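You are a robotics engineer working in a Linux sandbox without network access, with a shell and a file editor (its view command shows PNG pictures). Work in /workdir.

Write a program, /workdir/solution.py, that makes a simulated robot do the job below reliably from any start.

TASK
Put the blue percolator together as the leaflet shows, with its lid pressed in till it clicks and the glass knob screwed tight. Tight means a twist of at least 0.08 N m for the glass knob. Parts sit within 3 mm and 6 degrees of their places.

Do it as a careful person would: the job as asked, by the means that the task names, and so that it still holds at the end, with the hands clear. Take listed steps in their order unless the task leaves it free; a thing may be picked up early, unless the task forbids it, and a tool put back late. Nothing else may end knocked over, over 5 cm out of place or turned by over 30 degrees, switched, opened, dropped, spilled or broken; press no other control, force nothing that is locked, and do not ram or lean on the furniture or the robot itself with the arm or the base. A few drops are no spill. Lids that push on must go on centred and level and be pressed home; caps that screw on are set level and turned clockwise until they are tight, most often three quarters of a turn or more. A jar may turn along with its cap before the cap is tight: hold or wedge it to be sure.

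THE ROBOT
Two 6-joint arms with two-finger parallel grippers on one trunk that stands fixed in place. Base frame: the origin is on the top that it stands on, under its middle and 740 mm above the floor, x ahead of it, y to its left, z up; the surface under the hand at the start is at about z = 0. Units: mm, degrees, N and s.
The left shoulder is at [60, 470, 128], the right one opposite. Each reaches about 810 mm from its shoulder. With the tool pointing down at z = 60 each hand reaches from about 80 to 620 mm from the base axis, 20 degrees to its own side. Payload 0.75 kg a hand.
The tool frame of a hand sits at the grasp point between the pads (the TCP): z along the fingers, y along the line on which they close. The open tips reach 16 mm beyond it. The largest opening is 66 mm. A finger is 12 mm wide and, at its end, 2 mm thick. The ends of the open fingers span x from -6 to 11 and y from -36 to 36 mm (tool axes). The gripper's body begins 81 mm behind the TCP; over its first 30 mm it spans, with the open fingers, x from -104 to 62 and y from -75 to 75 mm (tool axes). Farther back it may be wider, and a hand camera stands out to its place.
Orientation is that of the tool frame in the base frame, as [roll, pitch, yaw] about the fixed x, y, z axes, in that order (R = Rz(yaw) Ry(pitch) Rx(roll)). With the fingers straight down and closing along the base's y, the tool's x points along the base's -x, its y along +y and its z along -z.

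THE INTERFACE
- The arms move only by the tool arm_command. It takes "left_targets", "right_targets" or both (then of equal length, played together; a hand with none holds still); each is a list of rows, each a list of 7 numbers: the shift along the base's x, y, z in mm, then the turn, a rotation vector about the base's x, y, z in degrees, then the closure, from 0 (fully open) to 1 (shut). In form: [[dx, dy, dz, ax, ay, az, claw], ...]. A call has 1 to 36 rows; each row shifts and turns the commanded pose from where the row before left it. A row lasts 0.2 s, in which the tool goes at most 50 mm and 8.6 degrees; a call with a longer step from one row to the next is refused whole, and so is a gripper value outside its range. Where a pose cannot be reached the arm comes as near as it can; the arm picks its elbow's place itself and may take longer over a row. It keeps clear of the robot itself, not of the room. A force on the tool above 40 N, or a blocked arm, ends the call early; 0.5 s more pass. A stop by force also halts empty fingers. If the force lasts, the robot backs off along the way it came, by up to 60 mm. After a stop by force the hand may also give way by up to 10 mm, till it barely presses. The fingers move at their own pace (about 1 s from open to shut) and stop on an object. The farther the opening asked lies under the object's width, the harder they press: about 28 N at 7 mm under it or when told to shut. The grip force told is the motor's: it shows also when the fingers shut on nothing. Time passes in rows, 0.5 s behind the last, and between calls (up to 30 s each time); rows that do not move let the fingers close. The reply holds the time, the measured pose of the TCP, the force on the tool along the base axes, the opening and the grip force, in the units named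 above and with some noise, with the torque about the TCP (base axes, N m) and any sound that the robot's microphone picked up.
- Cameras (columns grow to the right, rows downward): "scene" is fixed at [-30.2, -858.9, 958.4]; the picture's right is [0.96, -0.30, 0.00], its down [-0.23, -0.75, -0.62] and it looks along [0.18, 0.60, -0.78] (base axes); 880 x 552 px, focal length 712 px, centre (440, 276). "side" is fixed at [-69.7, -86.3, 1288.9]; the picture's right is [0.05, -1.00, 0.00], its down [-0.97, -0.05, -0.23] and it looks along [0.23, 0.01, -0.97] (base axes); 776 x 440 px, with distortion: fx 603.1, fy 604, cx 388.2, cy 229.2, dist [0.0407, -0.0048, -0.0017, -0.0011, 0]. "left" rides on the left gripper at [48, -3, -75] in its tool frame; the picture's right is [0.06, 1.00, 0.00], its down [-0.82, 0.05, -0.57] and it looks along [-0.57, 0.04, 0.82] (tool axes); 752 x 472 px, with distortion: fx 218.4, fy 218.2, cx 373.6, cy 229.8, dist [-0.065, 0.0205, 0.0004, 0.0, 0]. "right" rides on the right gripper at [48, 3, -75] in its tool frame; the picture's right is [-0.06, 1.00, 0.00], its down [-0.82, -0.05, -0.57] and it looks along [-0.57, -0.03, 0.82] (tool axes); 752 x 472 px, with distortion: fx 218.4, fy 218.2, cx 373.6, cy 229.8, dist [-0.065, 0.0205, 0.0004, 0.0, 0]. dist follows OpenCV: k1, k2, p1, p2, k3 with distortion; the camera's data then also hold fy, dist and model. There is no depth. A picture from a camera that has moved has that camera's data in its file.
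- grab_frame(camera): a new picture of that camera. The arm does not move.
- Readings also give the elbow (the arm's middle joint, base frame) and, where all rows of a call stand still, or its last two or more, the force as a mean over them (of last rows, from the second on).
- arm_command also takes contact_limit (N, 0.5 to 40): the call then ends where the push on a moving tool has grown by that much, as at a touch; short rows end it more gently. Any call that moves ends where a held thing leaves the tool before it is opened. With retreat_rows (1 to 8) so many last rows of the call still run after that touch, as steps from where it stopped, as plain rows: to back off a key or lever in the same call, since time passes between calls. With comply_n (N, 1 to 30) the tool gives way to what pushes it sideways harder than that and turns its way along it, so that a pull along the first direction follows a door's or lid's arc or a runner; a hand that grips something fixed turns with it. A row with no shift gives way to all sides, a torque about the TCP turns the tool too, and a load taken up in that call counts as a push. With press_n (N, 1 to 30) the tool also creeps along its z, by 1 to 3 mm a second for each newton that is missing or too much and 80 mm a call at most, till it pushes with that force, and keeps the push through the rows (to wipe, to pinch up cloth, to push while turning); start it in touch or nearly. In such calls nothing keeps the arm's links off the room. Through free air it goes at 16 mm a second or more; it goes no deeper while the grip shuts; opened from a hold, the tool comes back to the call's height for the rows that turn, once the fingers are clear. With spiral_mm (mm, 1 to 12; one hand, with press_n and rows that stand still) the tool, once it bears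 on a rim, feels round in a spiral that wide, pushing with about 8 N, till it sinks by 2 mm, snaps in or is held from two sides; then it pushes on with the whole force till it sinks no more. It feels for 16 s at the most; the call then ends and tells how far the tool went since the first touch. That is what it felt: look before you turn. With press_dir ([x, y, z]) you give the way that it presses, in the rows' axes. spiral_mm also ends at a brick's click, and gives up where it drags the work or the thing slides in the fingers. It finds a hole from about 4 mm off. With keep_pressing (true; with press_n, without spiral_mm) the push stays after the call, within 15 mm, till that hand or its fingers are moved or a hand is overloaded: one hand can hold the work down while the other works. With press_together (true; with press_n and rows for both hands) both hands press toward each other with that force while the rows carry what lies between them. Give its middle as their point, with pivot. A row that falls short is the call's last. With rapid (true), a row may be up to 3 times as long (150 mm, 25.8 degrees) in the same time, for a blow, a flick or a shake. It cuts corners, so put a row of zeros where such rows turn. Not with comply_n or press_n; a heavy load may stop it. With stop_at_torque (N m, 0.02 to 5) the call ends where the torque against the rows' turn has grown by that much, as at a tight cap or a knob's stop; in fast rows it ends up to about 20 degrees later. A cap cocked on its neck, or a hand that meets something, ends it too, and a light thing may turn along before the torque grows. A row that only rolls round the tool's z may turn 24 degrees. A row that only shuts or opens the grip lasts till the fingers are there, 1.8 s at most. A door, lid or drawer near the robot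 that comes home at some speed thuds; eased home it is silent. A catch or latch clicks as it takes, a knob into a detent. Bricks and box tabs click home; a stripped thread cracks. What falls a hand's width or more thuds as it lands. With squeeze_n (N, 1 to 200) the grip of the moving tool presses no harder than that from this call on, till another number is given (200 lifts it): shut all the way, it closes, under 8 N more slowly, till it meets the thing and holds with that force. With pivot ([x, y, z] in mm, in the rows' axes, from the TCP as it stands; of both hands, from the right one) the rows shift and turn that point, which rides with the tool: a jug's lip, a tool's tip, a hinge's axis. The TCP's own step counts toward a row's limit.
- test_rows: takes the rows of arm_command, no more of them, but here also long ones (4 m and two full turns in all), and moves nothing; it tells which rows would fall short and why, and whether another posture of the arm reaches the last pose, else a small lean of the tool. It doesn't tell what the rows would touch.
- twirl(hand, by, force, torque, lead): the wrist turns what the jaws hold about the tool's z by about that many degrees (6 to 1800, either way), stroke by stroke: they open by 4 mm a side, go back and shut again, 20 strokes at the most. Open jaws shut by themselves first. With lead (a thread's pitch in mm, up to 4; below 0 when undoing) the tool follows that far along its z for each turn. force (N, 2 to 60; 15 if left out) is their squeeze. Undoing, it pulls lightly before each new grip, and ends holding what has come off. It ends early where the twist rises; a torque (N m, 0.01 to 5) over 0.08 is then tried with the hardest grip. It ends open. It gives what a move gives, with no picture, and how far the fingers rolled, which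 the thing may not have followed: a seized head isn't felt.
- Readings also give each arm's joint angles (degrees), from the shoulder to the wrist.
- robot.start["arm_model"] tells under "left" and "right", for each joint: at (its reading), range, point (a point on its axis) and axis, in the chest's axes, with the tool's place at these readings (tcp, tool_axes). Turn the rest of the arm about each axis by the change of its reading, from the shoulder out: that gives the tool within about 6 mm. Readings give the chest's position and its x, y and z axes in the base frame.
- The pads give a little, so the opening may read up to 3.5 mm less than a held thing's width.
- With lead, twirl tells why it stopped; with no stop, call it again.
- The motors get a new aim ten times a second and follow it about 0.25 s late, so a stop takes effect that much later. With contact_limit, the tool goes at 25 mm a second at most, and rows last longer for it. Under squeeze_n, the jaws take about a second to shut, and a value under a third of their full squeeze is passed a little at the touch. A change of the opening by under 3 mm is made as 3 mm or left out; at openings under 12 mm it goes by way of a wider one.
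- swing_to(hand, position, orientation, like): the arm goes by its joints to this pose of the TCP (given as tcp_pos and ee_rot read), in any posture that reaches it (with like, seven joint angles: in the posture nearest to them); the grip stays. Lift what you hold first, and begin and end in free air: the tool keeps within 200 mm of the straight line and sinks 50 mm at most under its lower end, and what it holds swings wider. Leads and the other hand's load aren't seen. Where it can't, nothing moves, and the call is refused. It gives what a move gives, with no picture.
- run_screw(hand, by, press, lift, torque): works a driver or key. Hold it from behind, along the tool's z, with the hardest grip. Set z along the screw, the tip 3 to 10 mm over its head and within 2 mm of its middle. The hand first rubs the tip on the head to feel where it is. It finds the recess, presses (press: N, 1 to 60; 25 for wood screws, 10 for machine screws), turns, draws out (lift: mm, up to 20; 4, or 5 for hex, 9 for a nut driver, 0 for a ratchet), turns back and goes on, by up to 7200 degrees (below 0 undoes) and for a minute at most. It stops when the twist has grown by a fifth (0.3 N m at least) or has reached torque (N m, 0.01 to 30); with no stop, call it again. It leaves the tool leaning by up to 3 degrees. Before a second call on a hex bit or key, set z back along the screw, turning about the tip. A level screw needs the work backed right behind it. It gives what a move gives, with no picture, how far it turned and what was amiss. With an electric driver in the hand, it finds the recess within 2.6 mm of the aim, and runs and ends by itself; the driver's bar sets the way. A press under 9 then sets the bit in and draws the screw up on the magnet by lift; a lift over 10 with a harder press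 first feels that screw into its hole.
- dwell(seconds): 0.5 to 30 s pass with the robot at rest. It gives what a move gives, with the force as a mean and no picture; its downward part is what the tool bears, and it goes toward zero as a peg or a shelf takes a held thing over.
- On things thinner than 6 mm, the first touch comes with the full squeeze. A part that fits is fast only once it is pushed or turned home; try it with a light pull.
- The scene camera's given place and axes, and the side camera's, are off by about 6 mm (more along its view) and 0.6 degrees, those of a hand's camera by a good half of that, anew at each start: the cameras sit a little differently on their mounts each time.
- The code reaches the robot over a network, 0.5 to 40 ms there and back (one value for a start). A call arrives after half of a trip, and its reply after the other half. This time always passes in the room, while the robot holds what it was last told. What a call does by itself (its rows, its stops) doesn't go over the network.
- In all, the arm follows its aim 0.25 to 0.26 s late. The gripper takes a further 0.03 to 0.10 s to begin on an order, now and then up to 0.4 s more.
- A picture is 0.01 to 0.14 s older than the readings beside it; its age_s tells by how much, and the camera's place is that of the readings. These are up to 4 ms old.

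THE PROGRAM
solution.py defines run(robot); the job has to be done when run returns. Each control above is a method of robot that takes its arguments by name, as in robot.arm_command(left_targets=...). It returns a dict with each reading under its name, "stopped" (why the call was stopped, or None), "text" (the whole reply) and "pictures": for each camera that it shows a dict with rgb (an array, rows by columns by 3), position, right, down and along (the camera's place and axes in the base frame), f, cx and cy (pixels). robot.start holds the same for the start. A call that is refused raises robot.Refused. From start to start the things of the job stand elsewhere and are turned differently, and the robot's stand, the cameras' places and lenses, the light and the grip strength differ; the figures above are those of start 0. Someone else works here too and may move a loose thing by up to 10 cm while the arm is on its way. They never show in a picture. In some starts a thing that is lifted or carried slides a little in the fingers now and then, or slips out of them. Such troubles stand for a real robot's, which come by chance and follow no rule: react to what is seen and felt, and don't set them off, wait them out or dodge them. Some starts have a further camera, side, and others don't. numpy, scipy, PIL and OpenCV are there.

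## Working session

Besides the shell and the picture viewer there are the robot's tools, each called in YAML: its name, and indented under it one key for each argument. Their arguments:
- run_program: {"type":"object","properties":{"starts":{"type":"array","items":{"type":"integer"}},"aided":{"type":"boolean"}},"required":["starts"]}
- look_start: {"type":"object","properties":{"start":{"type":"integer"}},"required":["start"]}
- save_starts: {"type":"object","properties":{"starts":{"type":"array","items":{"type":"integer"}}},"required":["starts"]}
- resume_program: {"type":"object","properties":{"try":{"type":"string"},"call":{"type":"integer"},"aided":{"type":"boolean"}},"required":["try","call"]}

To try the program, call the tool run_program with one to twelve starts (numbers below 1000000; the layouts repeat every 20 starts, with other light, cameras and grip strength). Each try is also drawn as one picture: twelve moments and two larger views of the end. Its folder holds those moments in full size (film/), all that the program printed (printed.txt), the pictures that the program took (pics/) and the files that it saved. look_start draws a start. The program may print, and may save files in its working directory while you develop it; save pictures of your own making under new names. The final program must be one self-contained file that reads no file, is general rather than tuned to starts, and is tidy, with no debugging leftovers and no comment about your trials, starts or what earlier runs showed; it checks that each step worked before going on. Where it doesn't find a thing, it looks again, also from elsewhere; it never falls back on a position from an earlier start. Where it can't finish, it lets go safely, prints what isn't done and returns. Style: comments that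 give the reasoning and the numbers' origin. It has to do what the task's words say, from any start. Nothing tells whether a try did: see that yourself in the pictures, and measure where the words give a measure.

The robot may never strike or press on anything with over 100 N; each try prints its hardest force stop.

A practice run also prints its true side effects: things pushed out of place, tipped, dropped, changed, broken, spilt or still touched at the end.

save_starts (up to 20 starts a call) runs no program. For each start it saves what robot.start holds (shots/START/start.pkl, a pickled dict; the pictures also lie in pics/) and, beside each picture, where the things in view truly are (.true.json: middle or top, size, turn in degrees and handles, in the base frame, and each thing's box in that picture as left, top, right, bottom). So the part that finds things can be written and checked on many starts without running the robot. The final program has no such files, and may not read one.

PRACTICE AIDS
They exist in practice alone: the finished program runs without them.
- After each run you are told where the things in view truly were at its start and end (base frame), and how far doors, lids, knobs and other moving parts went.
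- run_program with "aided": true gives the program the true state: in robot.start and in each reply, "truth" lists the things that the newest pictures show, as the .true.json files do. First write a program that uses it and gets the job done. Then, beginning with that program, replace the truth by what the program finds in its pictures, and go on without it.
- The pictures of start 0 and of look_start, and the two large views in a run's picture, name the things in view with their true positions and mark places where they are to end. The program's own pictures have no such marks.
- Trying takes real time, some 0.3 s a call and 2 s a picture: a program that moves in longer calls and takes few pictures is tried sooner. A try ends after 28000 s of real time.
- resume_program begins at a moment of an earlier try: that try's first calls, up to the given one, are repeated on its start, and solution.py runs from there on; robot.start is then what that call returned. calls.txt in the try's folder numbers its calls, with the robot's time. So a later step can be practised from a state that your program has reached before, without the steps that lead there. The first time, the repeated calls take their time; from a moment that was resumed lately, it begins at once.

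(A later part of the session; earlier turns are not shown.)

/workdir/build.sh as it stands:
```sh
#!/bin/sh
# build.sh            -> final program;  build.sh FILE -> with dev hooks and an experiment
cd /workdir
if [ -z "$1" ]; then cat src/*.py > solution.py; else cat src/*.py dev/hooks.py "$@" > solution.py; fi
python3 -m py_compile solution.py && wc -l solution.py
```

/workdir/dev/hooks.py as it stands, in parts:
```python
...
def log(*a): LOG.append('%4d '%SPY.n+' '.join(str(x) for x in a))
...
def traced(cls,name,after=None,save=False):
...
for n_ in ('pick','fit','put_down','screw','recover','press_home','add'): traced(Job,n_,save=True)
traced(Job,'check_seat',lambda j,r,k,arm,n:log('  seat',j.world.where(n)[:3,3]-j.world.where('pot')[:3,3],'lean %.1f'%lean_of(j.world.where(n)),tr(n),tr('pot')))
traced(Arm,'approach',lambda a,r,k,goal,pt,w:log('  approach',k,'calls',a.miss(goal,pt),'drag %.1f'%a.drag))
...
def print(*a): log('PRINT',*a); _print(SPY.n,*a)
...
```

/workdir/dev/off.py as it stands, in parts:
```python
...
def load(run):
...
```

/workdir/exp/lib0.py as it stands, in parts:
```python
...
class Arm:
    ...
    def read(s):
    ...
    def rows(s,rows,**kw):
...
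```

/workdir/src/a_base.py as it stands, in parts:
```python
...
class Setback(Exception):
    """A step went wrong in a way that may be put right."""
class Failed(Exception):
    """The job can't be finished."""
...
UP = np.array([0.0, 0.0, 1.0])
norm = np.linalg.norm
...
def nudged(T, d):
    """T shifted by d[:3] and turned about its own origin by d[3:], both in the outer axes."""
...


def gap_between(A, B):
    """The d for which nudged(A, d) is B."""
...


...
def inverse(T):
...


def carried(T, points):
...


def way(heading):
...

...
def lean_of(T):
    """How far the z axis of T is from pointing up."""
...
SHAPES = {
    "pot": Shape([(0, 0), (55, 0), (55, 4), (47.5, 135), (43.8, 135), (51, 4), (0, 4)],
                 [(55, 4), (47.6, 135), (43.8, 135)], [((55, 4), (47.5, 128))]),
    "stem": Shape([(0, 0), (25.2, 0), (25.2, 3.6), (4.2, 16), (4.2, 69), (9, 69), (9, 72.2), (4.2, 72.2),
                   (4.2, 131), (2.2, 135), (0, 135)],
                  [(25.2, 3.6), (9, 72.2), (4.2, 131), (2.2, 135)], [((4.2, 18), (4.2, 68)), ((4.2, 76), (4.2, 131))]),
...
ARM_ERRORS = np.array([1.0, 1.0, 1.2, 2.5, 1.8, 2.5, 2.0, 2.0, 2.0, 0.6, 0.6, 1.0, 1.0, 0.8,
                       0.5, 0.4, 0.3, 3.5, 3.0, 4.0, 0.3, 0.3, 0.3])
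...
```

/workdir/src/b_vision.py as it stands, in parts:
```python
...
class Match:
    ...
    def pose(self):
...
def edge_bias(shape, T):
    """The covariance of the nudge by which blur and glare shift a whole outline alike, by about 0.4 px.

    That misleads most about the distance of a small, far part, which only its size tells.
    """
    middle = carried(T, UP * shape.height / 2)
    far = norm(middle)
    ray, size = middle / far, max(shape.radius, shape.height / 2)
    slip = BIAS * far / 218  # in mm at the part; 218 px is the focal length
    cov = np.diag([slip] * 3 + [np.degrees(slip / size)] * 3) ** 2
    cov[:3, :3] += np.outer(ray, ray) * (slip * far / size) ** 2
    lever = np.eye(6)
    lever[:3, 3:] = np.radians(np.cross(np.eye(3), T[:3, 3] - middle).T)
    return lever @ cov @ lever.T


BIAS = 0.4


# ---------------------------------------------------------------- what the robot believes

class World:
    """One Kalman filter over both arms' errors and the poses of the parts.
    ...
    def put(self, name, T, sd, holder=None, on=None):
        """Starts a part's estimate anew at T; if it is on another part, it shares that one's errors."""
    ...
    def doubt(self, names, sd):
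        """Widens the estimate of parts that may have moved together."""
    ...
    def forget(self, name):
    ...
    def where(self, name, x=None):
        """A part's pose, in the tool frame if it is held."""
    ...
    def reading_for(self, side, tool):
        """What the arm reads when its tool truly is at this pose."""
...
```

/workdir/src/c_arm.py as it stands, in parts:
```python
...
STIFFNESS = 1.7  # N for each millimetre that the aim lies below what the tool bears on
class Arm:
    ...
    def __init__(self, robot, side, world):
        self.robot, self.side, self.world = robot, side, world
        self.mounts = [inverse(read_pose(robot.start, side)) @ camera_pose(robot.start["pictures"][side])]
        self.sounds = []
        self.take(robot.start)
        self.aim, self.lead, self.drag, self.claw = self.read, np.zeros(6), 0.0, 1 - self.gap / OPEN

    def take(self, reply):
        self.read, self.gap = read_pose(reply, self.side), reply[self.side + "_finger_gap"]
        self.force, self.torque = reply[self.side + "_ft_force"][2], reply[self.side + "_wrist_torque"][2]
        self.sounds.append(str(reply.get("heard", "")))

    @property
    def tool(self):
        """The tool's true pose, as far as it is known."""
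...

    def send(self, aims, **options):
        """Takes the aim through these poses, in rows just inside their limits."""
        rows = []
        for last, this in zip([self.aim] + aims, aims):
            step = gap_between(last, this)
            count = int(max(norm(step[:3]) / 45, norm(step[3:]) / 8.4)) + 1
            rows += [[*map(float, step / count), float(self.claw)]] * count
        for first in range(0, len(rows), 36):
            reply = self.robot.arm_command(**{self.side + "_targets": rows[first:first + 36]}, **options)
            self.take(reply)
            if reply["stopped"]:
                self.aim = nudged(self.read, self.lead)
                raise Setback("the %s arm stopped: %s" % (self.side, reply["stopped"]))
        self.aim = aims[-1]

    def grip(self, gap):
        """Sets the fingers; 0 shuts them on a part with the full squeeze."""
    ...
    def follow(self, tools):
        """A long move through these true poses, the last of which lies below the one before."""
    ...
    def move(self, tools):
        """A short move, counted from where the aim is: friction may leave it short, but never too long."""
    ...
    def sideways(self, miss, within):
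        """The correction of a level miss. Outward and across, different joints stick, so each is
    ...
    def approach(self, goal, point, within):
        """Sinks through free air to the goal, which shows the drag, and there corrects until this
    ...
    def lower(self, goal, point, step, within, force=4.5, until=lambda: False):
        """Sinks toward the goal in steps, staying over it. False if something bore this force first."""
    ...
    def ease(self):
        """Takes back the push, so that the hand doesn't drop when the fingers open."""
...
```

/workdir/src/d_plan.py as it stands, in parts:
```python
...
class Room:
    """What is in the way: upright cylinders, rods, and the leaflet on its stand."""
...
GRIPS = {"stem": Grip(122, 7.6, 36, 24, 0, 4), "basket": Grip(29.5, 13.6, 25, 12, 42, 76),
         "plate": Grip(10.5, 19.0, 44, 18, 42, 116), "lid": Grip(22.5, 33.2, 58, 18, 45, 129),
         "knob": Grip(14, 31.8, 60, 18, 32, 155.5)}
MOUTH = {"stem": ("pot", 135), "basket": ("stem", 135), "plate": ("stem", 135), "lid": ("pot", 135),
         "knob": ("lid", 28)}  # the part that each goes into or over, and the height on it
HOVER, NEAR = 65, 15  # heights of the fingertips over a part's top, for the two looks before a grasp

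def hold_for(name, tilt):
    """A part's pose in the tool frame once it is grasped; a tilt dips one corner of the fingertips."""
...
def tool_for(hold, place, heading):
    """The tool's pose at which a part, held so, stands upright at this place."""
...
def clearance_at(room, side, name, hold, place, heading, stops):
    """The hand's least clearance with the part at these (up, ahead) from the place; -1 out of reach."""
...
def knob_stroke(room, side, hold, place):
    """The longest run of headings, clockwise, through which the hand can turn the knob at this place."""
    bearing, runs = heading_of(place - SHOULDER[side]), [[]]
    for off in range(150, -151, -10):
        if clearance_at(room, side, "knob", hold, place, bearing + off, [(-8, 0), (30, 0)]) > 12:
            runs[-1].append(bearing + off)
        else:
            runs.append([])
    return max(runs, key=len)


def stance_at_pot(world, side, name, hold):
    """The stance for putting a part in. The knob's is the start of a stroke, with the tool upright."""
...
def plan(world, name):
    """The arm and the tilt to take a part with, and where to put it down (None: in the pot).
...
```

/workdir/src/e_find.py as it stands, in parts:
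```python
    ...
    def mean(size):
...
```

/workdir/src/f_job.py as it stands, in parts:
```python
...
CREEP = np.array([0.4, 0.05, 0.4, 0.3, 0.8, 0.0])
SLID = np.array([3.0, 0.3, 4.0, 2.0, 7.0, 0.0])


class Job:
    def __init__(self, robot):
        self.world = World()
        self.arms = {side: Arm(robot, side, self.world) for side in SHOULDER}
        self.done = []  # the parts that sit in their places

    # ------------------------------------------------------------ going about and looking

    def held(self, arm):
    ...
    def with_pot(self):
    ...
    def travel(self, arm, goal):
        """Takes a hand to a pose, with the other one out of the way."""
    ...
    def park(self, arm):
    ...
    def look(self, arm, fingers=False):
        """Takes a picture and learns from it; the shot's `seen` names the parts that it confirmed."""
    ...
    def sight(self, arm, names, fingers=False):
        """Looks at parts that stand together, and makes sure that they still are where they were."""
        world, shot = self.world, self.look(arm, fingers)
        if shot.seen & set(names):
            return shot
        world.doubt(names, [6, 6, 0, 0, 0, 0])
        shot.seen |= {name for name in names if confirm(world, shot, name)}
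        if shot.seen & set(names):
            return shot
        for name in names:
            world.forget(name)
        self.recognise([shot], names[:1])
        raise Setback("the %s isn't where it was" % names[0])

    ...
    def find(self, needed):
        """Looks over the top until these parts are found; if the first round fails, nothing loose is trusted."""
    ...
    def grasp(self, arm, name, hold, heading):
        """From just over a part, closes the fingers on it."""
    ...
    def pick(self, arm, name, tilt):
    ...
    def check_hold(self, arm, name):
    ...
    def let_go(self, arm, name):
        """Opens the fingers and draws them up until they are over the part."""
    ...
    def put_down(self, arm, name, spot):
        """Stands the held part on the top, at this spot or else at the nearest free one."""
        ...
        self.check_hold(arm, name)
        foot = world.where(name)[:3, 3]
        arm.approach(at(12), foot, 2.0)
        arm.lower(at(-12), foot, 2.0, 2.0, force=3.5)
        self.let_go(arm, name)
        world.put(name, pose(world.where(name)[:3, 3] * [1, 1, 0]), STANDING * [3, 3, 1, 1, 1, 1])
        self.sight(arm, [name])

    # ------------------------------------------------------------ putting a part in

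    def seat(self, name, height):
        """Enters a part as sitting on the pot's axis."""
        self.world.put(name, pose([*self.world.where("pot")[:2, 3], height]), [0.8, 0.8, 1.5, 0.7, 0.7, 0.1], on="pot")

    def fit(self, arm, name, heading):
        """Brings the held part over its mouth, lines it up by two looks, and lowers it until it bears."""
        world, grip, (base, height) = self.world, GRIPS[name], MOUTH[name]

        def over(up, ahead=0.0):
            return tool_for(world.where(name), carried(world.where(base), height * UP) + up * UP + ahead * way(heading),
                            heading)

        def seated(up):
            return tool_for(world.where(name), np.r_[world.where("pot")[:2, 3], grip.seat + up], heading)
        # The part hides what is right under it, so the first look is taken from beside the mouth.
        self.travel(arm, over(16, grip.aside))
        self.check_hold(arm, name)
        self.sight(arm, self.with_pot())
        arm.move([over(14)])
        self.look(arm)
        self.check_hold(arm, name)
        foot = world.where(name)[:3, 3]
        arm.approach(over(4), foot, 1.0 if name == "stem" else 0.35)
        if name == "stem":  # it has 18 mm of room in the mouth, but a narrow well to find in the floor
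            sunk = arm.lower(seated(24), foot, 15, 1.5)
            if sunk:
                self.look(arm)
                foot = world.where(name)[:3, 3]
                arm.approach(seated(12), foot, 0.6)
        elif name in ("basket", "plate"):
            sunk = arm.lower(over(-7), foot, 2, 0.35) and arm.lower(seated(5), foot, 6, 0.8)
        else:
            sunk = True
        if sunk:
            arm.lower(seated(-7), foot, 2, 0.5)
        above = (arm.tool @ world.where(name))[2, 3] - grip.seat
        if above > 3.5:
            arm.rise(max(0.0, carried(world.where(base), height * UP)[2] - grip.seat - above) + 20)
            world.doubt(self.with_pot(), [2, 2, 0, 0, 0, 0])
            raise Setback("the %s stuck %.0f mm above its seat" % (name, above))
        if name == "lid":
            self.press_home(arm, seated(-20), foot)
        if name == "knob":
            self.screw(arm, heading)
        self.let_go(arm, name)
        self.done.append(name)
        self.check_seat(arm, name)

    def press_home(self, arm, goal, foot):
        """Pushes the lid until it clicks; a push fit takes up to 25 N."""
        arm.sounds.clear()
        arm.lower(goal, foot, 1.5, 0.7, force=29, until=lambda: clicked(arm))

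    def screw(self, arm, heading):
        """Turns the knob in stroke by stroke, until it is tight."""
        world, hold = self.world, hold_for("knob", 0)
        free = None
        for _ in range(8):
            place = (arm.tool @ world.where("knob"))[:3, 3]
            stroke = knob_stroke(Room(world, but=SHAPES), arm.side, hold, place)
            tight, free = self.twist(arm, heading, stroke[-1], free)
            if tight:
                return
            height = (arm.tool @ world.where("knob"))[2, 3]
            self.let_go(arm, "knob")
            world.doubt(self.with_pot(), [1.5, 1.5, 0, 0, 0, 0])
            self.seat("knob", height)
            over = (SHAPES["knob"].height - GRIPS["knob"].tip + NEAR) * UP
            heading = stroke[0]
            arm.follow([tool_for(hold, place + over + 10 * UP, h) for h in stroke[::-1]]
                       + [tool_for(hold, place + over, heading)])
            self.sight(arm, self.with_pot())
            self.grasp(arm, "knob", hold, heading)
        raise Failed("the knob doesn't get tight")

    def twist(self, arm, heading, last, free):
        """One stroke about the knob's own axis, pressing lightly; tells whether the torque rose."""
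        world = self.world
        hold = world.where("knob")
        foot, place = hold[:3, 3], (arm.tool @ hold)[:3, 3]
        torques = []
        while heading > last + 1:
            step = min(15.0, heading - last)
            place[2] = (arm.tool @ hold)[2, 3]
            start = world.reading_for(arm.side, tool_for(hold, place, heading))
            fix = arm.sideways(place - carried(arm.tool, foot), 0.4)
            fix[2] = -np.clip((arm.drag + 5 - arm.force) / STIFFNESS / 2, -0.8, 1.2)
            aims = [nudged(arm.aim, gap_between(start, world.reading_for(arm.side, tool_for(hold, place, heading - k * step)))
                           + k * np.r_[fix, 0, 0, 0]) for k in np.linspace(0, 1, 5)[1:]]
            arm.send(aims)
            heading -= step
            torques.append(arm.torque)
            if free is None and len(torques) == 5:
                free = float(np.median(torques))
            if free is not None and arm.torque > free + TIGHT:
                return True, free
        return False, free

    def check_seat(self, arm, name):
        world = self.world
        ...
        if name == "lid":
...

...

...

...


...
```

```bash
cd /workdir && python3 - <<'EOF'
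import re
p='src/b_vision.py'; s=open(p).read()
s=s.replace("by about 0.4 px.","by half a pixel.").replace("slip = BIAS * far / 218","slip = 0.5 * far / 218").replace("\n\nBIAS = 0.4\n\n\n","\n\n")
open(p,'w').write(s)

p='src/c_arm.py'; s=open(p).read()
s=s.replace('''            reply = self.robot.arm_command(**{self.side + "_targets": rows[first:first + 36]}, **options)
            self.take(reply)
''','''            reply = self.robot.arm_command(**{self.side + "_targets": rows[first:first + 36]})
            self.take(reply)
''').replace("def send(self, aims, **options):","def send(self, aims):")
s=s.replace('''        self.sounds = []
''','''        self.clicked = False
''').replace('''        self.sounds.append(str(reply.get("heard", "")))
''','''        self.clicked |= any(word in str(reply.get("heard")) for word in ("snap", "click"))
''')
open(p,'w').write(s)

p='src/f_job.py'; s=open(p).read()
a=s.index("    # ------------------------------------------------------------ putting a part in")
s=s[:a]+'''    # ------------------------------------------------------------ putting a part in

    def seat(self, name, height, doubt=SEATED):
        """Enters a part as sitting on the pot's axis."""
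        self.world.put(name, pose([*self.world.where("pot")[:2, 3], height]), doubt, on="pot")

    def height(self, arm, name):
        """How high the held part's foot is."""
        return (arm.tool @ self.world.where(name))[2, 3]

    def draw_out(self, arm, name, why):
        """Lifts the held part back over its mouth, for another try."""
        base, height = MOUTH[name]
        arm.rise(max(0.0, carried(self.world.where(base), height * UP)[2] - self.height(arm, name)) + 20)
        self.world.doubt(self.with_pot(), [2, 2, 0, 0, 0, 0])
        raise Setback("the %s %s" % (name, why))

    def fit(self, arm, name, heading):
        """Brings the held part over its mouth, lines it up by two looks, and lowers it until it bears."""
        world, grip, (base, height) = self.world, GRIPS[name], MOUTH[name]

        def over(up, ahead=0.0):
            mouth = carried(world.where(base), height * UP)
            return tool_for(world.where(name), mouth + up * UP + ahead * way(heading), heading)

        def seated(up):
            return tool_for(world.where(name), np.r_[world.where("pot")[:2, 3], grip.seat + up], heading)
        # The part hides what is right under it, so the first look is taken from beside the mouth.
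        self.travel(arm, over(16, grip.aside))
        self.check_hold(arm, name)
        self.sight(arm, self.with_pot())
        arm.move([over(14)])
        self.look(arm)
        self.check_hold(arm, name)
        foot = world.where(name)[:3, 3]
        arm.approach(over(4), foot, 1.0 if name == "stem" else 0.35)
        sunk = True
        if name == "stem":  # it has 18 mm of room in the mouth, but a narrow well to find in the floor
            sunk = arm.lower(seated(24), foot, 15, 1.5)
            if sunk:
                self.look(arm)
                foot = world.where(name)[:3, 3]
                arm.approach(seated(12), foot, 0.6)
        elif name in ("basket", "plate"):
            sunk = arm.lower(over(-7), foot, 2, 0.35) and arm.lower(seated(5), foot, 6, 0.8)
        if sunk:
            arm.lower(seated(-7), foot, 2, 0.5)
        above = self.height(arm, name) - grip.seat
        if above > 3.5:
            self.draw_out(arm, name, "stuck %.0f mm above its seat" % above)
        if name == "lid":
            self.press_home(arm, seated(-20), foot)
        if name == "knob":
            self.screw(arm, heading)
        hold = world.where(name)
        self.let_go(arm, name)
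        if not self.sits_well(arm, name) and name in ("stem", "basket", "plate"):
            self.grasp(arm, name, hold, heading)
            self.draw_out(arm, name, "sat askew")
        self.done.append(name)

    def sits_well(self, arm, name):
        """Whether a look bears out the touch: the part is within 3 mm and 6 degrees, less a margin."""
        world, height = self.world, KNOB_HOME if name == "knob" else GRIPS[name].seat
        if name in ("lid", "knob"):  # pressing and turning shift the light pot a little
            world.doubt(self.with_pot(), [2, 2, 0, 0, 0, 0])
        if name == "lid":
            for hidden in ("stem", "basket", "plate"):
                world.forget(hidden)
        self.seat(name, height, 2.5 * SEATED)
        self.look(arm)
        off = inverse(world.where("pot")) @ world.where(name)
        return norm(off[:2, 3]) < 2.5 and abs(off[2, 3] - height) < 3.5 and lean_of(off) < 4.5

    def press_home(self, arm, goal, foot):
        """Pushes the lid until it clicks; a push fit takes up to 25 N."""
        for _ in range(3):
            arm.lower(goal, foot, 1.5, 0.7, force=31, until=lambda: arm.clicked)
            if arm.clicked:
                return
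            arm.ease()
        self.doubts.append("the lid's click wasn't heard")

    def screw(self, arm, heading):
        """Turns the knob in stroke by stroke, until it is tight."""
        world, hold, record = self.world, hold_for("knob", 0), []
        while sum(step for step, _ in record) < 1100:  # three times what the thread takes
            place = (arm.tool @ world.where("knob"))[:3, 3]
            stroke = knob_stroke(Room(world, but=SHAPES), arm.side, hold, place)
            last = heading - (heading - stroke[-1]) % 360
            if self.twist(arm, heading, last, record):
                return
            height = self.height(arm, "knob")
            self.let_go(arm, "knob")
            world.doubt(self.with_pot(), [1.5, 1.5, 0, 0, 0, 0])
            self.seat("knob", height)
            over = (SHAPES["knob"].height - GRIPS["knob"].tip + NEAR) * UP
            heading = stroke[0]
            arm.follow([tool_for(hold, place + over + 10 * UP, h) for h in stroke[::-1]]
                       + [tool_for(hold, place + over, heading)])
            self.sight(arm, self.with_pot())
            self.grasp(arm, "knob", hold, heading)
        raise Failed("the knob doesn't get tight")

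    def twist(self, arm, heading, last, record):
        """One stroke about the knob's own axis, pressing lightly; True once the knob is tight.

        The record grows by each step's angle and torque. The first steps, in which the thread
        runs free, show how much of the torque is the wrist's own friction.
        """
        world, hold = self.world, self.world.where("knob")
        foot, place = hold[:3, 3], (arm.tool @ hold)[:3, 3]
        rise = 0.0
        while heading > last + 1:
            # From snug to 0.3 N m, where the pot begins to turn along, is only some 30 degrees.
            step = min(5.0 if rise > 0.045 else 15.0, heading - last)
            place[2] = self.height(arm, "knob")
            fix = arm.sideways(place - carried(arm.tool, foot), 0.4)
            fix[2] = -np.clip((arm.drag + 5 - arm.force) / STIFFNESS / 2, -0.8, 1.2)
            parts = np.linspace(0, 1, int(step / 4) + 2)
            arc = [world.reading_for(arm.side, tool_for(hold, place, heading - k * step)) for k in parts]
            arm.send([nudged(arm.aim, gap_between(arc[0], T) + k * np.r_[fix, 0, 0, 0])
                      for k, T in zip(parts[1:], arc[1:])])
            heading -= step
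            record.append((step, arm.torque))
            rises = np.array(record)[:, 1] - np.median(np.array(record)[:10, 1])
            rise = rises[-1]
            # A torque that stays up for eight steps without growing is that of the pot turning along.
            if rise > TIGHT or len(rises) > 12 and rises[-8:].min() > 0.06 and rises[-8:].mean() > 0.1:
                return True
        return False

    # ------------------------------------------------------------ the whole

    def recover(self):
        """After a setback: gives up what has left the fingers, and draws the hands up."""
        for arm in self.arms.values():
            name = self.held(arm)
            if name and arm.gap < GRIPS[name].width - 5:
                self.world.forget(name)
            if not self.held(arm) and arm.claw == 1:
                arm.grip(arm.gap + 10)
            if arm.tool[2, 3] < 200:
                arm.rise(min(70.0, 210 - arm.tool[2, 3]))

    def add(self, name):
        """Gets one part into its place, starting afresh from what is known after each setback."""
        world, setbacks, shaken = self.world, 0, False
        for arm in self.arms.values():
            arm.clicked = False
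        while name not in self.done:
            try:
                if shaken:
                    self.recover()
                shaken, spot = False, None
                self.find(["pot", name])
                if not world.holder[name]:
                    side, tilt, spot = plan(world, name)
                    self.pick(self.arms[side], name, tilt)
                arm = self.arms[world.holder[name]]
                heading = stance_at_pot(world, arm.side, name, world.where(name))[1]
                if spot is None and heading is not None:
                    self.fit(arm, name, heading)
                else:
                    self.put_down(arm, name, spot)
            except Setback as what:
                print("Setback: %s." % what)
                setbacks, shaken = setbacks + 1, True
                if setbacks > 8:
                    raise Failed("too many setbacks with the " + name) from what

    def finish(self, arm):
        """Puts down what the hand still holds, and takes it out of the way."""
        for _ in range(3):
            try:
                if name := self.held(arm):
                    self.recover()
                    if self.held(arm):
                        self.put_down(arm, name, None)
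                return self.park(arm)
            except (Setback, Failed) as what:
                print("Setback: %s." % what)


def run(robot):
    job = Job(robot)
    try:
        for name in GRIPS:
            job.add(name)
    except (Failed, robot.Refused) as why:
        print("Stopped: %s." % why)
    for arm in job.arms.values():
        job.finish(arm)
    left = ["the %s isn't in place" % name for name in GRIPS if name not in job.done] + job.doubts
    print("Not done: %s." % "; ".join(left) if left else "The percolator is put together.")
'''
s=s.replace('''SLID = np.array([3.0, 0.3, 4.0, 2.0, 7.0, 0.0])
''','''SLID = np.array([3.0, 0.3, 4.0, 2.0, 7.0, 0.0])
SEATED = np.array([0.8, 0.8, 1.0, 0.7, 0.7, 0.1])  # the play of a part in its seat

KNOB_HOME = 150.0  # its foot's height when it is screwed down
TIGHT = 0.15  # N m over the free-running torque: the 0.08 asked for, and twice the reading's noise
''')
s=s.replace('''        self.done = []  # the parts that sit in their places
''','''        self.done = []  # the parts that sit in their places
        self.doubts = []  # what a check left open
''')
s=s.replace('''        world.doubt(names, [6, 6, 0, 0, 0, 0])
''','''        world.doubt(names, [6, 6, 0, 0, 0, 0])
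        world.doubt([arm.side], ARM_ERRORS / 5)
''')
open(p,'w').write(s)
p='dev/hooks.py'; s=open(p).read()
s=s.replace("traced(Job,'check_seat'","traced(Job,'sits_well'").replace("log('  seat',","log('  seat',r,")
open(p,'w').write(s)
EOF
grep -n "rise(min(60" src/f_job.py; python3 - <<'EOF'
import pickle,glob
for k in range(20):
    s=pickle.load(open(f'/workdir/shots/{k}/start.pkl','rb')); print(k,s['left_tcp_pos'],s['right_tcp_pos'],s['left_finger_gap'])
EOF
```

```text
0 [396.6, 469.6, 296.1] [354.7, -397.2, 300.4] 66.0
1 [266.9, 109.5, 282.5] [264.2, -115.4, 294.8] 66.0
2 [344.0, 236.7, 261.1] [338.3, -97.5, 260.0] 66.0
3 [300.8, 397.7, 304.0] [300.6, -470.1, 325.0] 65.9
4 [396.9, 469.7, 291.9] [305.4, -285.9, 298.1] 66.1
5 [396.8, 468.9, 283.7] [282.2, -309.3, 289.3] 65.9
6 [396.9, 469.3, 279.2] [365.7, -426.3, 284.4] 66.0
7 [338.9, 97.0, 259.3] [317.1, -154.6, 280.7] 66.0
8 [300.3, 470.4, 311.0] [258.6, -375.7, 316.4] 66.0
9 [395.6, 471.0, 255.4] [310.0, -366.8, 261.8] 65.9
10 [396.4, 471.2, 257.7] [307.5, -319.0, 261.8] 66.0
11 [300.1, 470.5, 305.9] [331.7, -365.1, 311.2] 65.9
12 [300.8, 469.8, 309.8] [316.6, -458.9, 313.6] 65.9
13 [300.8, 470.4, 324.9] [274.9, -418.0, 362.1] 66.0
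14 [395.9, 469.1, 254.8] [381.9, -450.3, 260.8] 66.0
15 [396.0, 469.7, 256.0] [418.4, -430.7, 261.5] 66.1
16 [395.6, 469.4, 255.3] [249.6, -368.5, 261.9] 66.0
17 [309.4, 170.2, 260.8] [278.3, -77.1, 292.4] 66.0
18 [300.5, 470.3, 324.9] [299.1, -432.5, 352.1] 66.0
19 [300.3, 470.3, 319.3] [272.1, -226.4, 322.2] 66.0
```

```bash
cd /workdir && python3 - <<'EOF'
p='src/f_job.py'; s=open(p).read()
old=s[s.index('''        world, hold, record = self.world, hold_for("knob", 0), []'''):s.index('''            height = self.height(arm, "knob")
            self.let_go''')]
new='''        world, hold, record = self.world, hold_for("knob", 0), []
        room, place, stroke = Room(world, but=SHAPES), (arm.tool @ world.where("knob"))[:3, 3], [heading]
        while clearance_at(room, arm.side, "knob", hold, place, stroke[-1] - 10, KNOB_STOPS) > 8:
            stroke.append(stroke[-1] - 10)
        for _ in range(1100 // (10 * len(stroke))):  # three times what the thread takes
            if self.twist(arm, heading, stroke[-1], record):
                return
            place = (arm.tool @ world.where("knob"))[:3, 3]
'''
s=s.replace(old,new).replace('''            height = self.height(arm, "knob")
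            self.let_go''','''            self.let_go''').replace('''self.seat("knob", height)''','''self.seat("knob", place[2])''').replace('''            heading = stroke[0]
            arm.follow''','''            arm.follow''')
open(p,'w').write(s)
p='src/d_plan.py'; s=open(p).read()
s=s.replace("bearing + off, [(-8, 0), (30, 0)]) > 12","bearing + off, KNOB_STOPS) > 12").replace('''HOVER, NEAR = 65, 15''','''KNOB_STOPS = [(-8, 0), (30, 0)]  # the knob is turned from its seat up to where the hand swings back
HOVER, NEAR = 65, 15''')
open(p,'w').write(s)
EOF
sed -n '/def screw/,/def twist/p' src/f_job.py; ./build.sh exp/none.py; python3 -m pyflakes solution.py 2>/dev/null | head
```

```text
    def screw(self, arm, heading):
        """Turns the knob in stroke by stroke, until it is tight."""
        world, hold, record = self.world, hold_for("knob", 0), []
        room, place, stroke = Room(world, but=SHAPES), (arm.tool @ world.where("knob"))[:3, 3], [heading]
        while clearance_at(room, arm.side, "knob", hold, place, stroke[-1] - 10, KNOB_STOPS) > 8:
            stroke.append(stroke[-1] - 10)
        for _ in range(1100 // (10 * len(stroke))):  # three times what the thread takes
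            if self.twist(arm, heading, stroke[-1], record):
                return
            place = (arm.tool @ world.where("knob"))[:3, 3]
            self.let_go(arm, "knob")
            world.doubt(self.with_pot(), [1.5, 1.5, 0, 0, 0, 0])
            self.seat("knob", place[2])
            over = (SHAPES["knob"].height - GRIPS["knob"].tip + NEAR) * UP
            arm.follow([tool_for(hold, place + over + 10 * UP, h) for h in stroke[::-1]]
                       + [tool_for(hold, place + over, heading)])
            self.sight(arm, self.with_pot())
            self.grasp(arm, "knob", hold, heading)
        raise Failed("the knob doesn't get tight")

    def twist(self, arm, heading, last, record):
1588 solution.py
```

run_program:
  starts: [0,1,2,7]
  aided: true

```text
start 0: the program ran to its end; ended at 601 s after 571 calls; force stops 0; side effects: none; picture: runs/016_start0/film.png
truly, at the start (base frame, mm): percolator pot middle [270.0, -100.0, 68.0], turned 17.0 degrees; pump stem middle [85.0, -50.0, 68.0], turned 91.0 degrees; percolator basket middle [4.0, 141.0, 23.0], turned -179.0 degrees; spreader plate middle [118.0, 247.0, 9.0], turned -97.0 degrees; percolator lid middle [179.0, -320.0, 14.0], turned 18.0 degrees; glass knob middle [232.0, -505.0, 15.0], turned 30.0 degrees; leaflet middle [453.0, -439.0, 133.0], turned -71.0 degrees
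truly, at the end (base frame, mm): percolator pot middle [270.0, -103.0, 68.0], turned -33.0 degrees; pump stem middle [268.0, -102.0, 72.0], turned 15.0 degrees; percolator basket middle [269.0, -102.0, 98.0], turned -61.0 degrees; spreader plate middle [269.0, -102.0, 125.0], turned -151.0 degrees; percolator lid middle [268.0, -102.0, 143.0], turned -24.0 degrees; glass knob middle [268.0, -102.0, 165.0], turned -155.0 degrees; leaflet middle [453.0, -439.0, 133.0], turned -71.0 degrees
113 Setback: the basket isn't where it was.
571 The percolator is put together.
calls 571 t 601.3 real 1111

start 1: the program ran to its end; ended at 743 s after 781 calls; force stops 0; side effects: none; picture: runs/016_start1/film.png
truly, at the start (base frame, mm): percolator pot middle [218.0, 18.0, 68.0], turned -13.0 degrees; pump stem middle [310.0, 141.0, 68.0], turned 179.0 degrees; percolator basket middle [-4.0, 146.0, 23.0], turned 174.0 degrees; spreader plate middle [431.0, 187.0, 9.0], turned 47.0 degrees; percolator lid middle [47.0, -140.0, 14.0], turned -171.0 degrees; glass knob middle [191.0, -487.0, 15.0], turned 156.0 degrees; leaflet middle [398.0, -383.0, 133.0], turned -91.0 degrees
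truly, at the end (base frame, mm): percolator pot middle [218.0, 18.0, 68.0], turned -13.0 degrees; pump stem middle [217.0, 17.0, 72.0], turned 153.0 degrees; percolator basket middle [217.0, 17.0, 98.0], turned 162.0 degrees; spreader plate middle [216.0, 18.0, 125.0], turned 12.0 degrees; percolator lid middle [55.0, -242.0, 14.0], turned -128.0 degrees; glass knob middle [191.0, -487.0, 15.0], turned 156.0 degrees; leaflet middle [398.0, -383.0, 133.0], turned -91.0 degrees
129 Setback: the stem sat askew.
169 Setback: the stem stuck 4 mm above its seat.
228 Setback: the stem sat askew.
302 Setback: the stem sat askew.
342 Setback: the stem stuck 4 mm above its seat.
407 Setback: the stem sat askew.
460 Setback: the basket isn't where it was.
659 Setback: the pot isn't where it was.
760 Stopped: can't find the pot.
781 Not done: the lid isn't in place; the knob isn't in place.
calls 781 t 742.8 real 1320

start 2: the program ran to its end; ended at 709 s after 630 calls; force stops 2, the hardest at 52 N; side effects: perc lid on the floor; picture: runs/016_start2/film.png
truly, at the start (base frame, mm): percolator pot middle [243.0, 73.0, 68.0], turned -130.0 degrees; pump stem middle [323.0, 421.0, 68.0], turned -153.0 degrees; percolator basket middle [135.0, 313.0, 23.0], turned -32.0 degrees; spreader plate middle [335.0, 255.0, 9.0], turned -148.0 degrees; percolator lid middle [218.0, -280.0, 14.0], turned -125.0 degrees; glass knob middle [321.0, -417.0, 15.0], turned 124.0 degrees; leaflet middle [490.0, -453.0, 133.0], turned -93.0 degrees
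truly, at the end (base frame, mm): 
291 Setback: the pot isn't where it was.
  return _nanquantile_unchecked(
334 Setback: the pot isn't where it was.
378 Setback: the pot isn't where it was.
454 Setback: the right arm stopped: stopped in row 2 (right hand): the force on the tool passed its limit at 40 N (the readings are from after the stop); the commanded pose is now the measured one.
460 Setback: the right arm stopped: stopped in row 2 (right hand): the force on the tool passed its limit at 52 N (the readings are from after the stop); the commanded pose is now the measured one.
490 Setback: the right arm stopped: stopped in row 7 (right hand): the held thing left the tool; the commanded pose is now the measured one.
628 Stopped: can't find the lid.
630 Not done: the lid isn't in place; the knob isn't in place.
calls 630 t 709.1 real 1329

start 7: the program ran to its end; ended at 538 s after 515 calls; force stops 0; side effects: none; picture: runs/016_start7/film.png
truly, at the start (base frame, mm): percolator pot middle [237.0, -69.0, 68.0], turned 171.0 degrees; pump stem middle [285.0, 125.0, 68.0], turned -57.0 degrees; percolator basket middle [274.0, 253.0, 23.0], turned 164.0 degrees; spreader plate middle [294.0, 385.0, 9.0], turned -90.0 degrees; percolator lid middle [280.0, -218.0, 14.0], turned 105.0 degrees; glass knob middle [414.0, -372.0, 15.0], turned 98.0 degrees; leaflet middle [684.0, -300.0, 133.0], turned -81.0 degrees
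truly, at the end (base frame, mm): percolator pot middle [237.0, -70.0, 68.0], turned 108.0 degrees; pump stem middle [237.0, -72.0, 72.0], turned -160.0 degrees; percolator basket middle [237.0, -72.0, 98.0], turned -55.0 degrees; spreader plate middle [237.0, -72.0, 125.0], turned 19.0 degrees; percolator lid middle [237.0, -71.0, 143.0], turned 88.0 degrees; glass knob middle [237.0, -71.0, 165.0], turned -128.0 degrees
159 Setback: the basket isn't where it was.
515 The percolator is put together.
calls 515 t 538.0 real 1039
```

```bash
cd /workdir; sed -n '/screw right/,$p' runs/016_start0/log.txt | cut -c1-260; echo; sed -n '/screw /,$p' runs/016_start7/log.txt | cut -c1-260
```

```text
 511 screw right 210.37703298435864
 532   twist False 
        tq -2 4 4 1 3 2 2 3 3 5 1 7 3 6 4 4 1 3 7 6 7 
        Fz 10 -3 1 3 4 4 5 7 8 6 7 13 7 13 14 8 9 11 10 10 10 
        z  180.9 180.9 180.7 180.8 180.4 180.4 180.0 179.9 179.4 179.5 179.3 179.0 179.0 178.7 178.4 178.5 178.2 178.2 178.1 177.9 177.6 gap 31.0
 533     {knob [267.0, -104.0] t0 y-56 z151.0} {lid [267.0, -104.0] t0 y29 z129.0} {pot [268.0, -104.0] t0 y19 z0.0}
 541   look knob 0.63/53/s1 lid 0.89/85/s1 pot 0.57/187/s10 
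 546   approach 5 calls [-0.3  0.4 -0.8] drag 3.6
 550   lower True 4 calls [-0.1  0.8 -0.7] F 2.9 drag 3.2
 552   lower True 2 calls [-0.1  0.8 -0.6] F 2.9 drag 2.9
 554   look knob 0.54/63/s7 lid 0.89/74/s1 pot 0.63/161/s13 
 563   twist True 
        tq 3 2 5 5 5 16 17 21 
        Fz 0 -0 -1 0 0 2 3 2 
        z  177.6 177.7 177.8 177.8 177.5 177.2 177.0 177.0 gap 31.6
 564     {knob [268.0, -102.0] t0 y-154 z150.0} {lid [268.0, -102.0] t0 y-24 z129.0} {pot [270.0, -103.0] t0 y-33 z0.0}
 568 sits_well right knob
 570   look knob 0.59/53/s1 lid 0.87/95/s1 
 570   seat True [ -0.5  -0.1 149.6] lean 1.4 {knob [268.0, -102.0] t0 y-155 z150.0} {pot [270.0, -103.0] t0 y-33 z0.0}
 571 PRINT The percolator is put together.

 460 screw right 215.53715675726755
 481   twist False 
        tq 7 4 0 1 4 0 1 4 4 3 3 6 6 6 4 1 6 4 2 2 4 
        Fz 9 9 3 10 -0 4 4 8 4 3 3 5 9 7 6 7 16 6 14 13 14 
        z  182.5 182.4 182.3 182.1 182.1 181.9 181.5 181.4 181.5 181.2 181.3 180.7 180.7 180.6 180.3 180.4 179.9 180.1 179.6 179.6 179.7 gap 30.7
 482     {knob [238.0, -70.0] t0 y-15 z151.0} {lid [238.0, -70.0] t0 y154 z129.0} {pot [236.0, -70.0] t0 y174 z0.0}
 489   look knob 0.59/53/s4 lid 0.93/86/s8 ~pot 0.89/21/s1 
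 491   approach 2 calls [ 0.5 -0.7  1.5] drag 3.0
 494   lower True 3 calls [0.7 0.5 0.3] F 2.7 drag 2.6
 496   lower True 2 calls [0.8 0.8 0.1] F 2.6 drag 2.6
 498   look knob 0.49/63/s3 lid 0.93/73/s1 
 508   twist True 
        tq 6 6 5 8 7 8 16 13 20 
        Fz 0 -1 -2 -0 0 0 0 1 2 
        z  178.2 178.4 178.4 178.4 178.2 177.8 177.7 177.6 177.8 gap 31.2
 509     {knob [237.0, -71.0] t0 y-128 z150.0} {lid [237.0, -71.0] t0 y88 z129.0} {pot [237.0, -70.0] t0 y108 z0.0}
 512 sits_well right knob
 514   look knob 0.65/53/s1 lid 0.92/84/s3 
 514   seat True [ -0.8  -0.2 149.4] lean 1.6 {knob [237.0, -71.0] t0 y-128 z150.0} {pot [237.0, -70.0] t0 y108 z0.0}
 515 PRINT The percolator is put together.
```

```bash
cd /workdir && cat runs/016_start1/log.txt | cut -c1-230 | grep -v '^ *[0-9]*   look *$' | head -150
```

```text
   0 add stem
  35 found pot [-5.9  0.6] lid [-4.9  0.2] knob [-5.4 -0.4] stem [-4.3  1.4] plate [-3.3  0.9] basket [-4.7  2.3] handle [345.0] leaflet [ 396. -400.] {pot [218.0, 18.0] t0 y-13 z0.0}
  35 pick left stem 12.0
  40   look stem 0.63/157/s0 plate 0.63/138/s1 pot 0.74/160/s1 lid 0.70/142/s0 
  43   look stem 0.63/156/s1 plate 0.56/139/s1 pot 0.74/133/s1 ~lid 0.76/42/s7 
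  48   approach 5 calls [-0.2  0.2 -1.2] drag 5.1
  52   lower True 4 calls [0.5 0.3 0.6] F 3.9 drag 4.7
  54   lower True 2 calls [ 0.9 -0.4  0.9] F 3.9 drag 4.3
  56   look stem 0.61/155/s1 plate 0.63/139/s1 pot 0.60/62/s0 
  61   look stem 0.68/127/s1 plate 0.51/139/s1 pot 0.72/130/s0 lid 0.69/56/s2 | hand [ 28.9   0.7 135.7] lean [-12.5  -0.1] gap 7.4 {stem [309.0, 140.0] t0 y179 z35.0}
  61 fit left stem -71.39667405038513
  64   look stem 0.69/128/s10 pot 0.90/182/s0 lid 0.75/166/s0 ~plate 0.75/24/s9 | hand [ 29.    0.6 133.9] lean [-11.5  -0.2] gap 7.4 {stem [217.0, 17.0] t1 y160 z143.0}
  67   look stem 0.69/128/s3 pot 0.91/183/s0 lid 0.75/166/s0 ~plate 0.71/24/s3 | hand [ 29.    0.5 133. ] lean [-11.3  -0.2] gap 7.4 {stem [217.0, 18.0] t1 y160 z147.0}
  70   approach 3 calls [-0.5  0.4  0.5] drag 6.6
  80   lower True 10 calls [-0.7 -1.5  0.2] F 2.9 drag 5.5
  82   look stem 0.59/108/s1 pot 0.90/146/s1 lid 0.89/166/s1 | hand [ 29.2   0.5 133.1] lean [-11.8  -0. ] gap 7.4 {stem [217.0, 19.0] t0 y160 z25.0}
  86   approach 4 calls [ 0.5  0.1 -1.1] drag 3.8
  95   lower False 9 calls [-0.6  3.3 -8.8] F 9.4 drag 3.9
  99 sits_well left stem
 101   look stem 0.61/136/s6 pot 0.90/159/s0 lid 0.85/166/s1 
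 101   seat False [-0.5  1.1  9. ] lean 0.4 {stem [216.0, 17.0] t0 y157 z4.0} {pot [218.0, 18.0] t0 y-13 z0.0}
 113   approach 12 calls [ 0.5  0.5 -0.5] drag 4.1
 118   lower True 5 calls [ 0.1 -0.6  0.6] F 3.0 drag 3.9
 124   lower True 6 calls [-0.1  0.1  0.1] F 2.8 drag 3.9
 126   look stem 0.56/133/s1 pot 0.90/141/s1 lid 0.79/155/s1 
 129 PRINT Setback: the stem sat askew.
 129 recover
 129 fit left stem -71.40173819332519
 132   look stem 0.71/126/s2 pot 0.92/182/s0 lid 0.73/166/s0 ~plate 0.67/31/s8 | hand [ 27.5  -0.1 134.7] lean [-10.4   0. ] gap 7.4 {stem [217.0, 15.0] t1 y158 z139.0}
 135   look stem 0.70/126/s0 pot 0.91/182/s0 lid 0.73/166/s0 ~plate 0.72/42/s1 | hand [ 27.4  -0.1 134.9] lean [-10.4   0.1] gap 7.4 {stem [217.0, 17.0] t1 y158 z142.0}
 139   approach 4 calls [-0.7 -0.3 -0.7] drag 7.4
 149   lower True 10 calls [-0.8 -1.6  2.8] F 2.6 drag 6.2
 151   look stem 0.61/114/s1 pot 0.90/143/s0 lid 0.81/166/s1 | hand [ 27.5  -0.1 135. ] lean [-10.8  -0. ] gap 7.4 {stem [218.0, 19.0] t0 y157 z21.0}
 159   approach 8 calls [-0.1 -0.3 -0.5] drag 3.4
 167   lower False 8 calls [ -1.1   2.6 -10.8] F 9.1 drag 3.0
 169 PRINT Setback: the stem stuck 4 mm above its seat.
 169 recover
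 169 fit left stem -71.39468418848368
 172   look stem 0.70/126/s3 pot 0.89/181/s0 ~plate 0.40/34/s8 lid 0.74/166/s0 | hand [ 27.   -0.2 135.1] lean [-10.2   0.1] gap 7.4 {stem [221.0, 15.0] t0 y156 z146.0}
 175   look stem 0.71/126/s1 pot 0.90/182/s0 lid 0.72/166/s0 ~plate 0.71/34/s1 | hand [ 26.7  -0.2 135.2] lean [-10.    0.1] gap 7.4 {stem [218.0, 16.0] t0 y156 z144.0}
 178   approach 3 calls [ 0.2 -0.  -0.3] drag 7.8
 187   lower True 9 calls [ 1.2 -1.1  0.1] F 2.4 drag 6.4
 189   look stem 0.61/114/s1 pot 0.90/142/s0 lid 0.84/166/s1 | hand [ 26.9  -0.1 135.4] lean [-10.6   0.1] gap 7.4 {stem [215.0, 17.0] t0 y155 z24.0}
 193   approach 4 calls [-0.2 -0.1 -0.7] drag 3.5
 202   lower False 9 calls [ -1.3   2.2 -10.1] F 11.3 drag 3.4
 207 sits_well left stem
 209   look stem 0.61/140/s4 pot 0.89/163/s0 lid 0.86/166/s0 ~plate 0.58/13/s6 
 209   seat False [-0.4  0.7  8.4] lean 0.2 {stem [217.0, 17.0] t0 y155 z4.0} {pot [218.0, 18.0] t0 y-13 z0.0}
 217   approach 8 calls [-0.3 -0.5  0.1] drag 4.2
 220   lower True 3 calls [ 0.7 -1.  -0.6] F 3.2 drag 4.2
 223   lower True 3 calls [ 0.6 -0.4  0.1] F 3.0 drag 4.4
 225   look stem 0.57/134/s1 pot 0.89/141/s0 lid 0.77/151/s1 
 228 PRINT Setback: the stem sat askew.
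 228 recover
 228 fit left stem -71.41748523804222
 231   look stem 0.73/126/s2 pot 0.91/184/s0 lid 0.71/166/s0 ~plate 0.49/36/s7 | hand [ 27.4  -0.4 135.4] lean [-10.6   0.2] gap 7.4 {stem [217.0, 17.0] t1 y156 z145.0}
 234   look stem 0.69/126/s0 pot 0.91/183/s0 lid 0.71/166/s0 ~plate 0.57/36/s11 | hand [ 27.4  -0.3 135.5] lean [-10.5   0.2] gap 7.4 {stem [216.0, 18.0] t0 y156 z151.0}
 250   approach 16 calls [-0.2  0.1  1.5] drag 6.8
 259   lower True 9 calls [ 0.8 -0.8 -0.6] F 1.9 drag 5.4
 261   look stem 0.60/117/s2 pot 0.91/144/s0 lid 0.88/166/s1 | hand [ 27.6  -0.2 135.8] lean [-11.3   0.1] gap 7.4 {stem [216.0, 17.0] t1 y155 z25.0}
 265   approach 4 calls [ 0.5  0.2 -1.2] drag 3.0
 273   lower False 8 calls [ -1.    2.7 -10. ] F 10.3 drag 3.5
 277 sits_well left stem
 279   look stem 0.58/144/s3 pot 0.91/162/s0 lid 0.87/166/s1 
 279   seat False [0.2 0.4 7.9] lean 0.3 {stem [217.0, 17.0] t0 y154 z4.0} {pot [218.0, 18.0] t0 y-13 z0.0}
 289   approach 10 calls [0.3 0.4 0.8] drag 3.5
 296   lower True 7 calls [-0.3 -0.6  1.2] F 4.0 drag 3.3
 298   lower True 2 calls [-0.7 -1.   0.5] F 2.7 drag 3.1
 300   look stem 0.55/133/s0 pot 0.89/141/s0 lid 0.78/150/s1 
 302 PRINT Setback: the stem sat askew.
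 302 recover
 302 fit left stem -71.40766461133073
 305   look stem 0.74/128/s1 pot 0.90/181/s0 lid 0.71/166/s0 ~plate 0.73/24/s7 | hand [ 26.7  -1.  136.2] lean [-10.7   0.5] gap 7.4 {stem [215.0, 14.0] t0 y155 z148.0}
 308   look stem 0.73/128/s0 pot 0.90/184/s0 lid 0.70/166/s0 plate 0.71/44/s8 | hand [ 26.6  -1.  136.3] lean [-10.5   0.4] gap 7.4 {stem [216.0, 18.0] t0 y155 z147.0}
 311   approach 3 calls [ 0.4 -0.7  1.6] drag 6.8
 321   lower True 10 calls [0.7 0.8 0.6] F 2.4 drag 5.6
 323   look stem 0.58/116/s1 pot 0.92/144/s0 lid 0.85/166/s1 | hand [ 26.5  -0.8 136.1] lean [-10.8   0.4] gap 7.4 {stem [216.0, 16.0] t1 y154 z24.0}
 330   approach 7 calls [-0.3 -0.5  0.4] drag 3.0
 341   lower False 11 calls [ -0.8   3.  -10.9] F 9.3 drag 2.7
 342 PRINT Setback: the stem stuck 4 mm above its seat.
 342 recover
 342 fit left stem -71.40696653371738
 345   look stem 0.72/129/s1 pot 0.91/183/s0 lid 0.68/166/s0 ~plate 0.66/31/s10 | hand [ 26.5  -0.8 136.2] lean [-10.4   0.4] gap 7.4 {stem [216.0, 16.0] t0 y154 z147.0}
 348   look stem 0.71/129/s0 pot 0.90/182/s0 lid 0.72/166/s0 ~plate 0.71/36/s13 | hand [ 26.5  -0.7 136.3] lean [-10.5   0.3] gap 7.4 {stem [218.0, 16.0] t0 y154 z147.0}
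 351   approach 3 calls [-0.2 -0.7 -0.4] drag 7.3
 359   lower True 8 calls [ 0.8 -2.6  0.5] F 1.7 drag 5.9
 361   look stem 0.62/111/s1 pot 0.89/145/s0 lid 0.83/166/s1 ~plate 0.65/16/s8 | hand [ 26.6  -0.6 136.4] lean [-11.    0.4] gap 7.4 {stem [217.0, 19.0] t1 y153 z24.0}
 367   approach 6 calls [-0.  -0.1  0.3] drag 3.5
 375   lower False 8 calls [ -0.7   1.5 -10.2] F 11.2 drag 4.1
 379 sits_well left stem
 381   look stem 0.58/141/s5 pot 0.90/155/s0 ~plate 0.69/16/s3 lid 0.88/166/s1 
 381   seat False [-0.1  0.9  8.8] lean 0.2 {stem [217.0, 17.0] t0 y153 z4.0} {pot [218.0, 18.0] t0 y-13 z0.0}
 396   approach 15 calls [-0.2  0.1  2.3] drag 3.4
 400   lower True 4 calls [ 0.3 -0.9  0.2] F 2.7 drag 3.5
 403   lower True 3 calls [-0.1  0.1 -0.5] F 3.9 drag 3.5
 405   look stem 0.55/134/s0 pot 0.89/144/s0 lid 0.78/152/s1 
 407 PRINT Setback: the stem sat askew.
 407 recover
 407 fit left stem -71.39960075308643
 410   look stem 0.73/126/s3 pot 0.90/182/s0 lid 0.75/166/s0 ~plate 0.57/30/s11 | hand [ 25.6  -0.8 138.4] lean [-9.9  0.4] gap 7.4 {stem [220.0, 14.0] t1 y154 z144.0}
 413   look stem 0.73/126/s0 pot 0.90/184/s0 lid 0.71/166/s0 plate 0.69/61/s1 | hand [ 25.4  -0.7 138.6] lean [-9.8  0.4] gap 7.4 {stem [218.0, 18.0] t0 y154 z146.0}
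 416   approach 3 calls [ 0.8 -0.  -0.8] drag 7.4
 426   lower True 10 calls [ 0.4  0.  -0.1] F 2.9 drag 6.2
 428   look stem 0.60/116/s2 pot 0.89/145/s0 lid 0.88/166/s1 ~plate 0.65/14/s4 | hand [ 25.4  -0.6 139.1] lean [-10.3   0.4] gap 7.4 {stem [217.0, 17.0] t0 y153 z24.0}
 439   approach 11 calls [0.1 0.4 1.3] drag 3.5
 447   lower False 8 calls [ -0.4   2.  -10.4] F 8.0 drag 2.9
 451 sits_well left stem
 453   look stem 0.55/146/s1 pot 0.91/158/s0 lid 0.86/166/s0 ~plate 0.64/19/s11 
 453   seat True [ 0.  -0.5  6.4] lean 0.4 {stem [217.0, 17.0] t0 y153 z4.0} {pot [218.0, 18.0] t0 y-13 z0.0}
 453 add basket
 453 pick left basket 6.0
 457   look basket 0.74/218/s1 pot 0.89/47/s2 ~lid 0.29/29/s16 
 460   look ~basket 0.08/184/s8 ~pot 0.59/29/s6 ~lid 0.29/26/s14 
 460 PRINT Setback: the basket isn't where it was.
 460 recover
 468   look plate 0.61/139/s0 
 471   look stem 0.44/144/s1 pot 0.76/183/s1 lid 0.49/137/s0 
 474   look plate 0.53/139/s0 pot 0.59/102/s2 
 477   look stem 0.48/60/s4 pot 0.61/157/s1 
 484   look knob 0.63/53/s8 
 487   look knob 0.77/36/s1 lid 0.71/144/s2 
 490   look lid 0.55/130/s2 
 493   look stem 0.47/62/s2 pot 0.55/125/s1 lid 0.72/166/s1 
 496   look lid 0.65/166/s1 ~stem 0.48/21/s2 pot 0.67/121/s0 
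 496 found pot [-6.3 -0.2] lid [-5.1  1. ] knob [-7.   1.2] stem [-5.3  0.2] plate [-4.7 -0.3] basket [-4.7  1.4] handle [345.0] leaflet [ 396. -400.] {pot [218.0, 18.0] t0 y-13 z0.0}
 496 pick left basket 0
 501   look basket 0.71/209/s1 ~plate 0.67/38/s4 lid 0.50/155/s6 
 504   look basket 0.71/179/s0 lid 0.42/150/s1 
 507   approach 3 calls [-0.1 -0.4  0.1] drag 4.7
 510   lower True 3 calls [-0.4  0.5 -0.2] F 3.6 drag 4.1
 513   lower True 3 calls [-0.2 -1.   0.6] F 2.5 drag 4.1
 515   look basket 0.74/162/s0 ~lid 0.46/48/s8 
 520   look basket 0.63/139/s0 lid 0.45/141/s1 | hand [ 2.7  0.3 45.8] lean [ 0.3 -0.2] gap 13.7 {basket [61.0, 217.0] t0 y173 z35.0}
 520 fit left basket -101.5199684107259
 523   look basket 0.69/139/s0 stem 0.61/161/s3 pot 0.83/84/s0 ~lid 0.89/24/s1 | hand [ 2.8  0.3 45.8] lean [ 0.3 -0.2] gap 13.7 {basket [206.0, -24.0] t1 y163 z152.0}
 526   look basket 0.78/140/s0 ~stem 0.83/15/s2 pot 0.86/102/s0 | hand [ 2.9  0.2 45.7] lean [ 0.1 -0.1] gap 13.7 {basket [220.0, 17.0] t1 y164 z144.0}
 537   approach 11 calls [0.3 0.  0.8] drag 3.5
 543   lower True 6 calls [ 0.7 -1.2  0.2] F 3.5 drag 3.5
 555   lower True 12 calls [ 0.  -0.7  0. ] F 2.8 drag 2.7
 560   lower False 5 calls [-0.4  0.7 -6.7] F 8.1 drag 2.8
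 564 sits_well left basket
 566   look basket 0.73/148/s0 stem 0.38/83/s3 pot 0.85/133/s0 
 566   seat True [ 0.2 -0.6 76. ] lean 0.4 {basket [217.0, 17.0] t0 y163 z76.0} {pot [218.0, 18.0] t0 y-13 z0.0}
 566 add plate
 566 pick left plate 0
 570   look plate 0.69/138/s1 ~pot 0.46/23/s8 
 573   look plate 0.60/132/s1 
 575   approach 2 calls [-0.1  0.4 -1.2] drag 3.8
 577   lower True 2 calls [ 1.2 -0.2 -0.2] F 3.4 drag 3.9
 579   lower True 2 calls [0.4 0.2 0.2] F 4.1 drag 3.8
```

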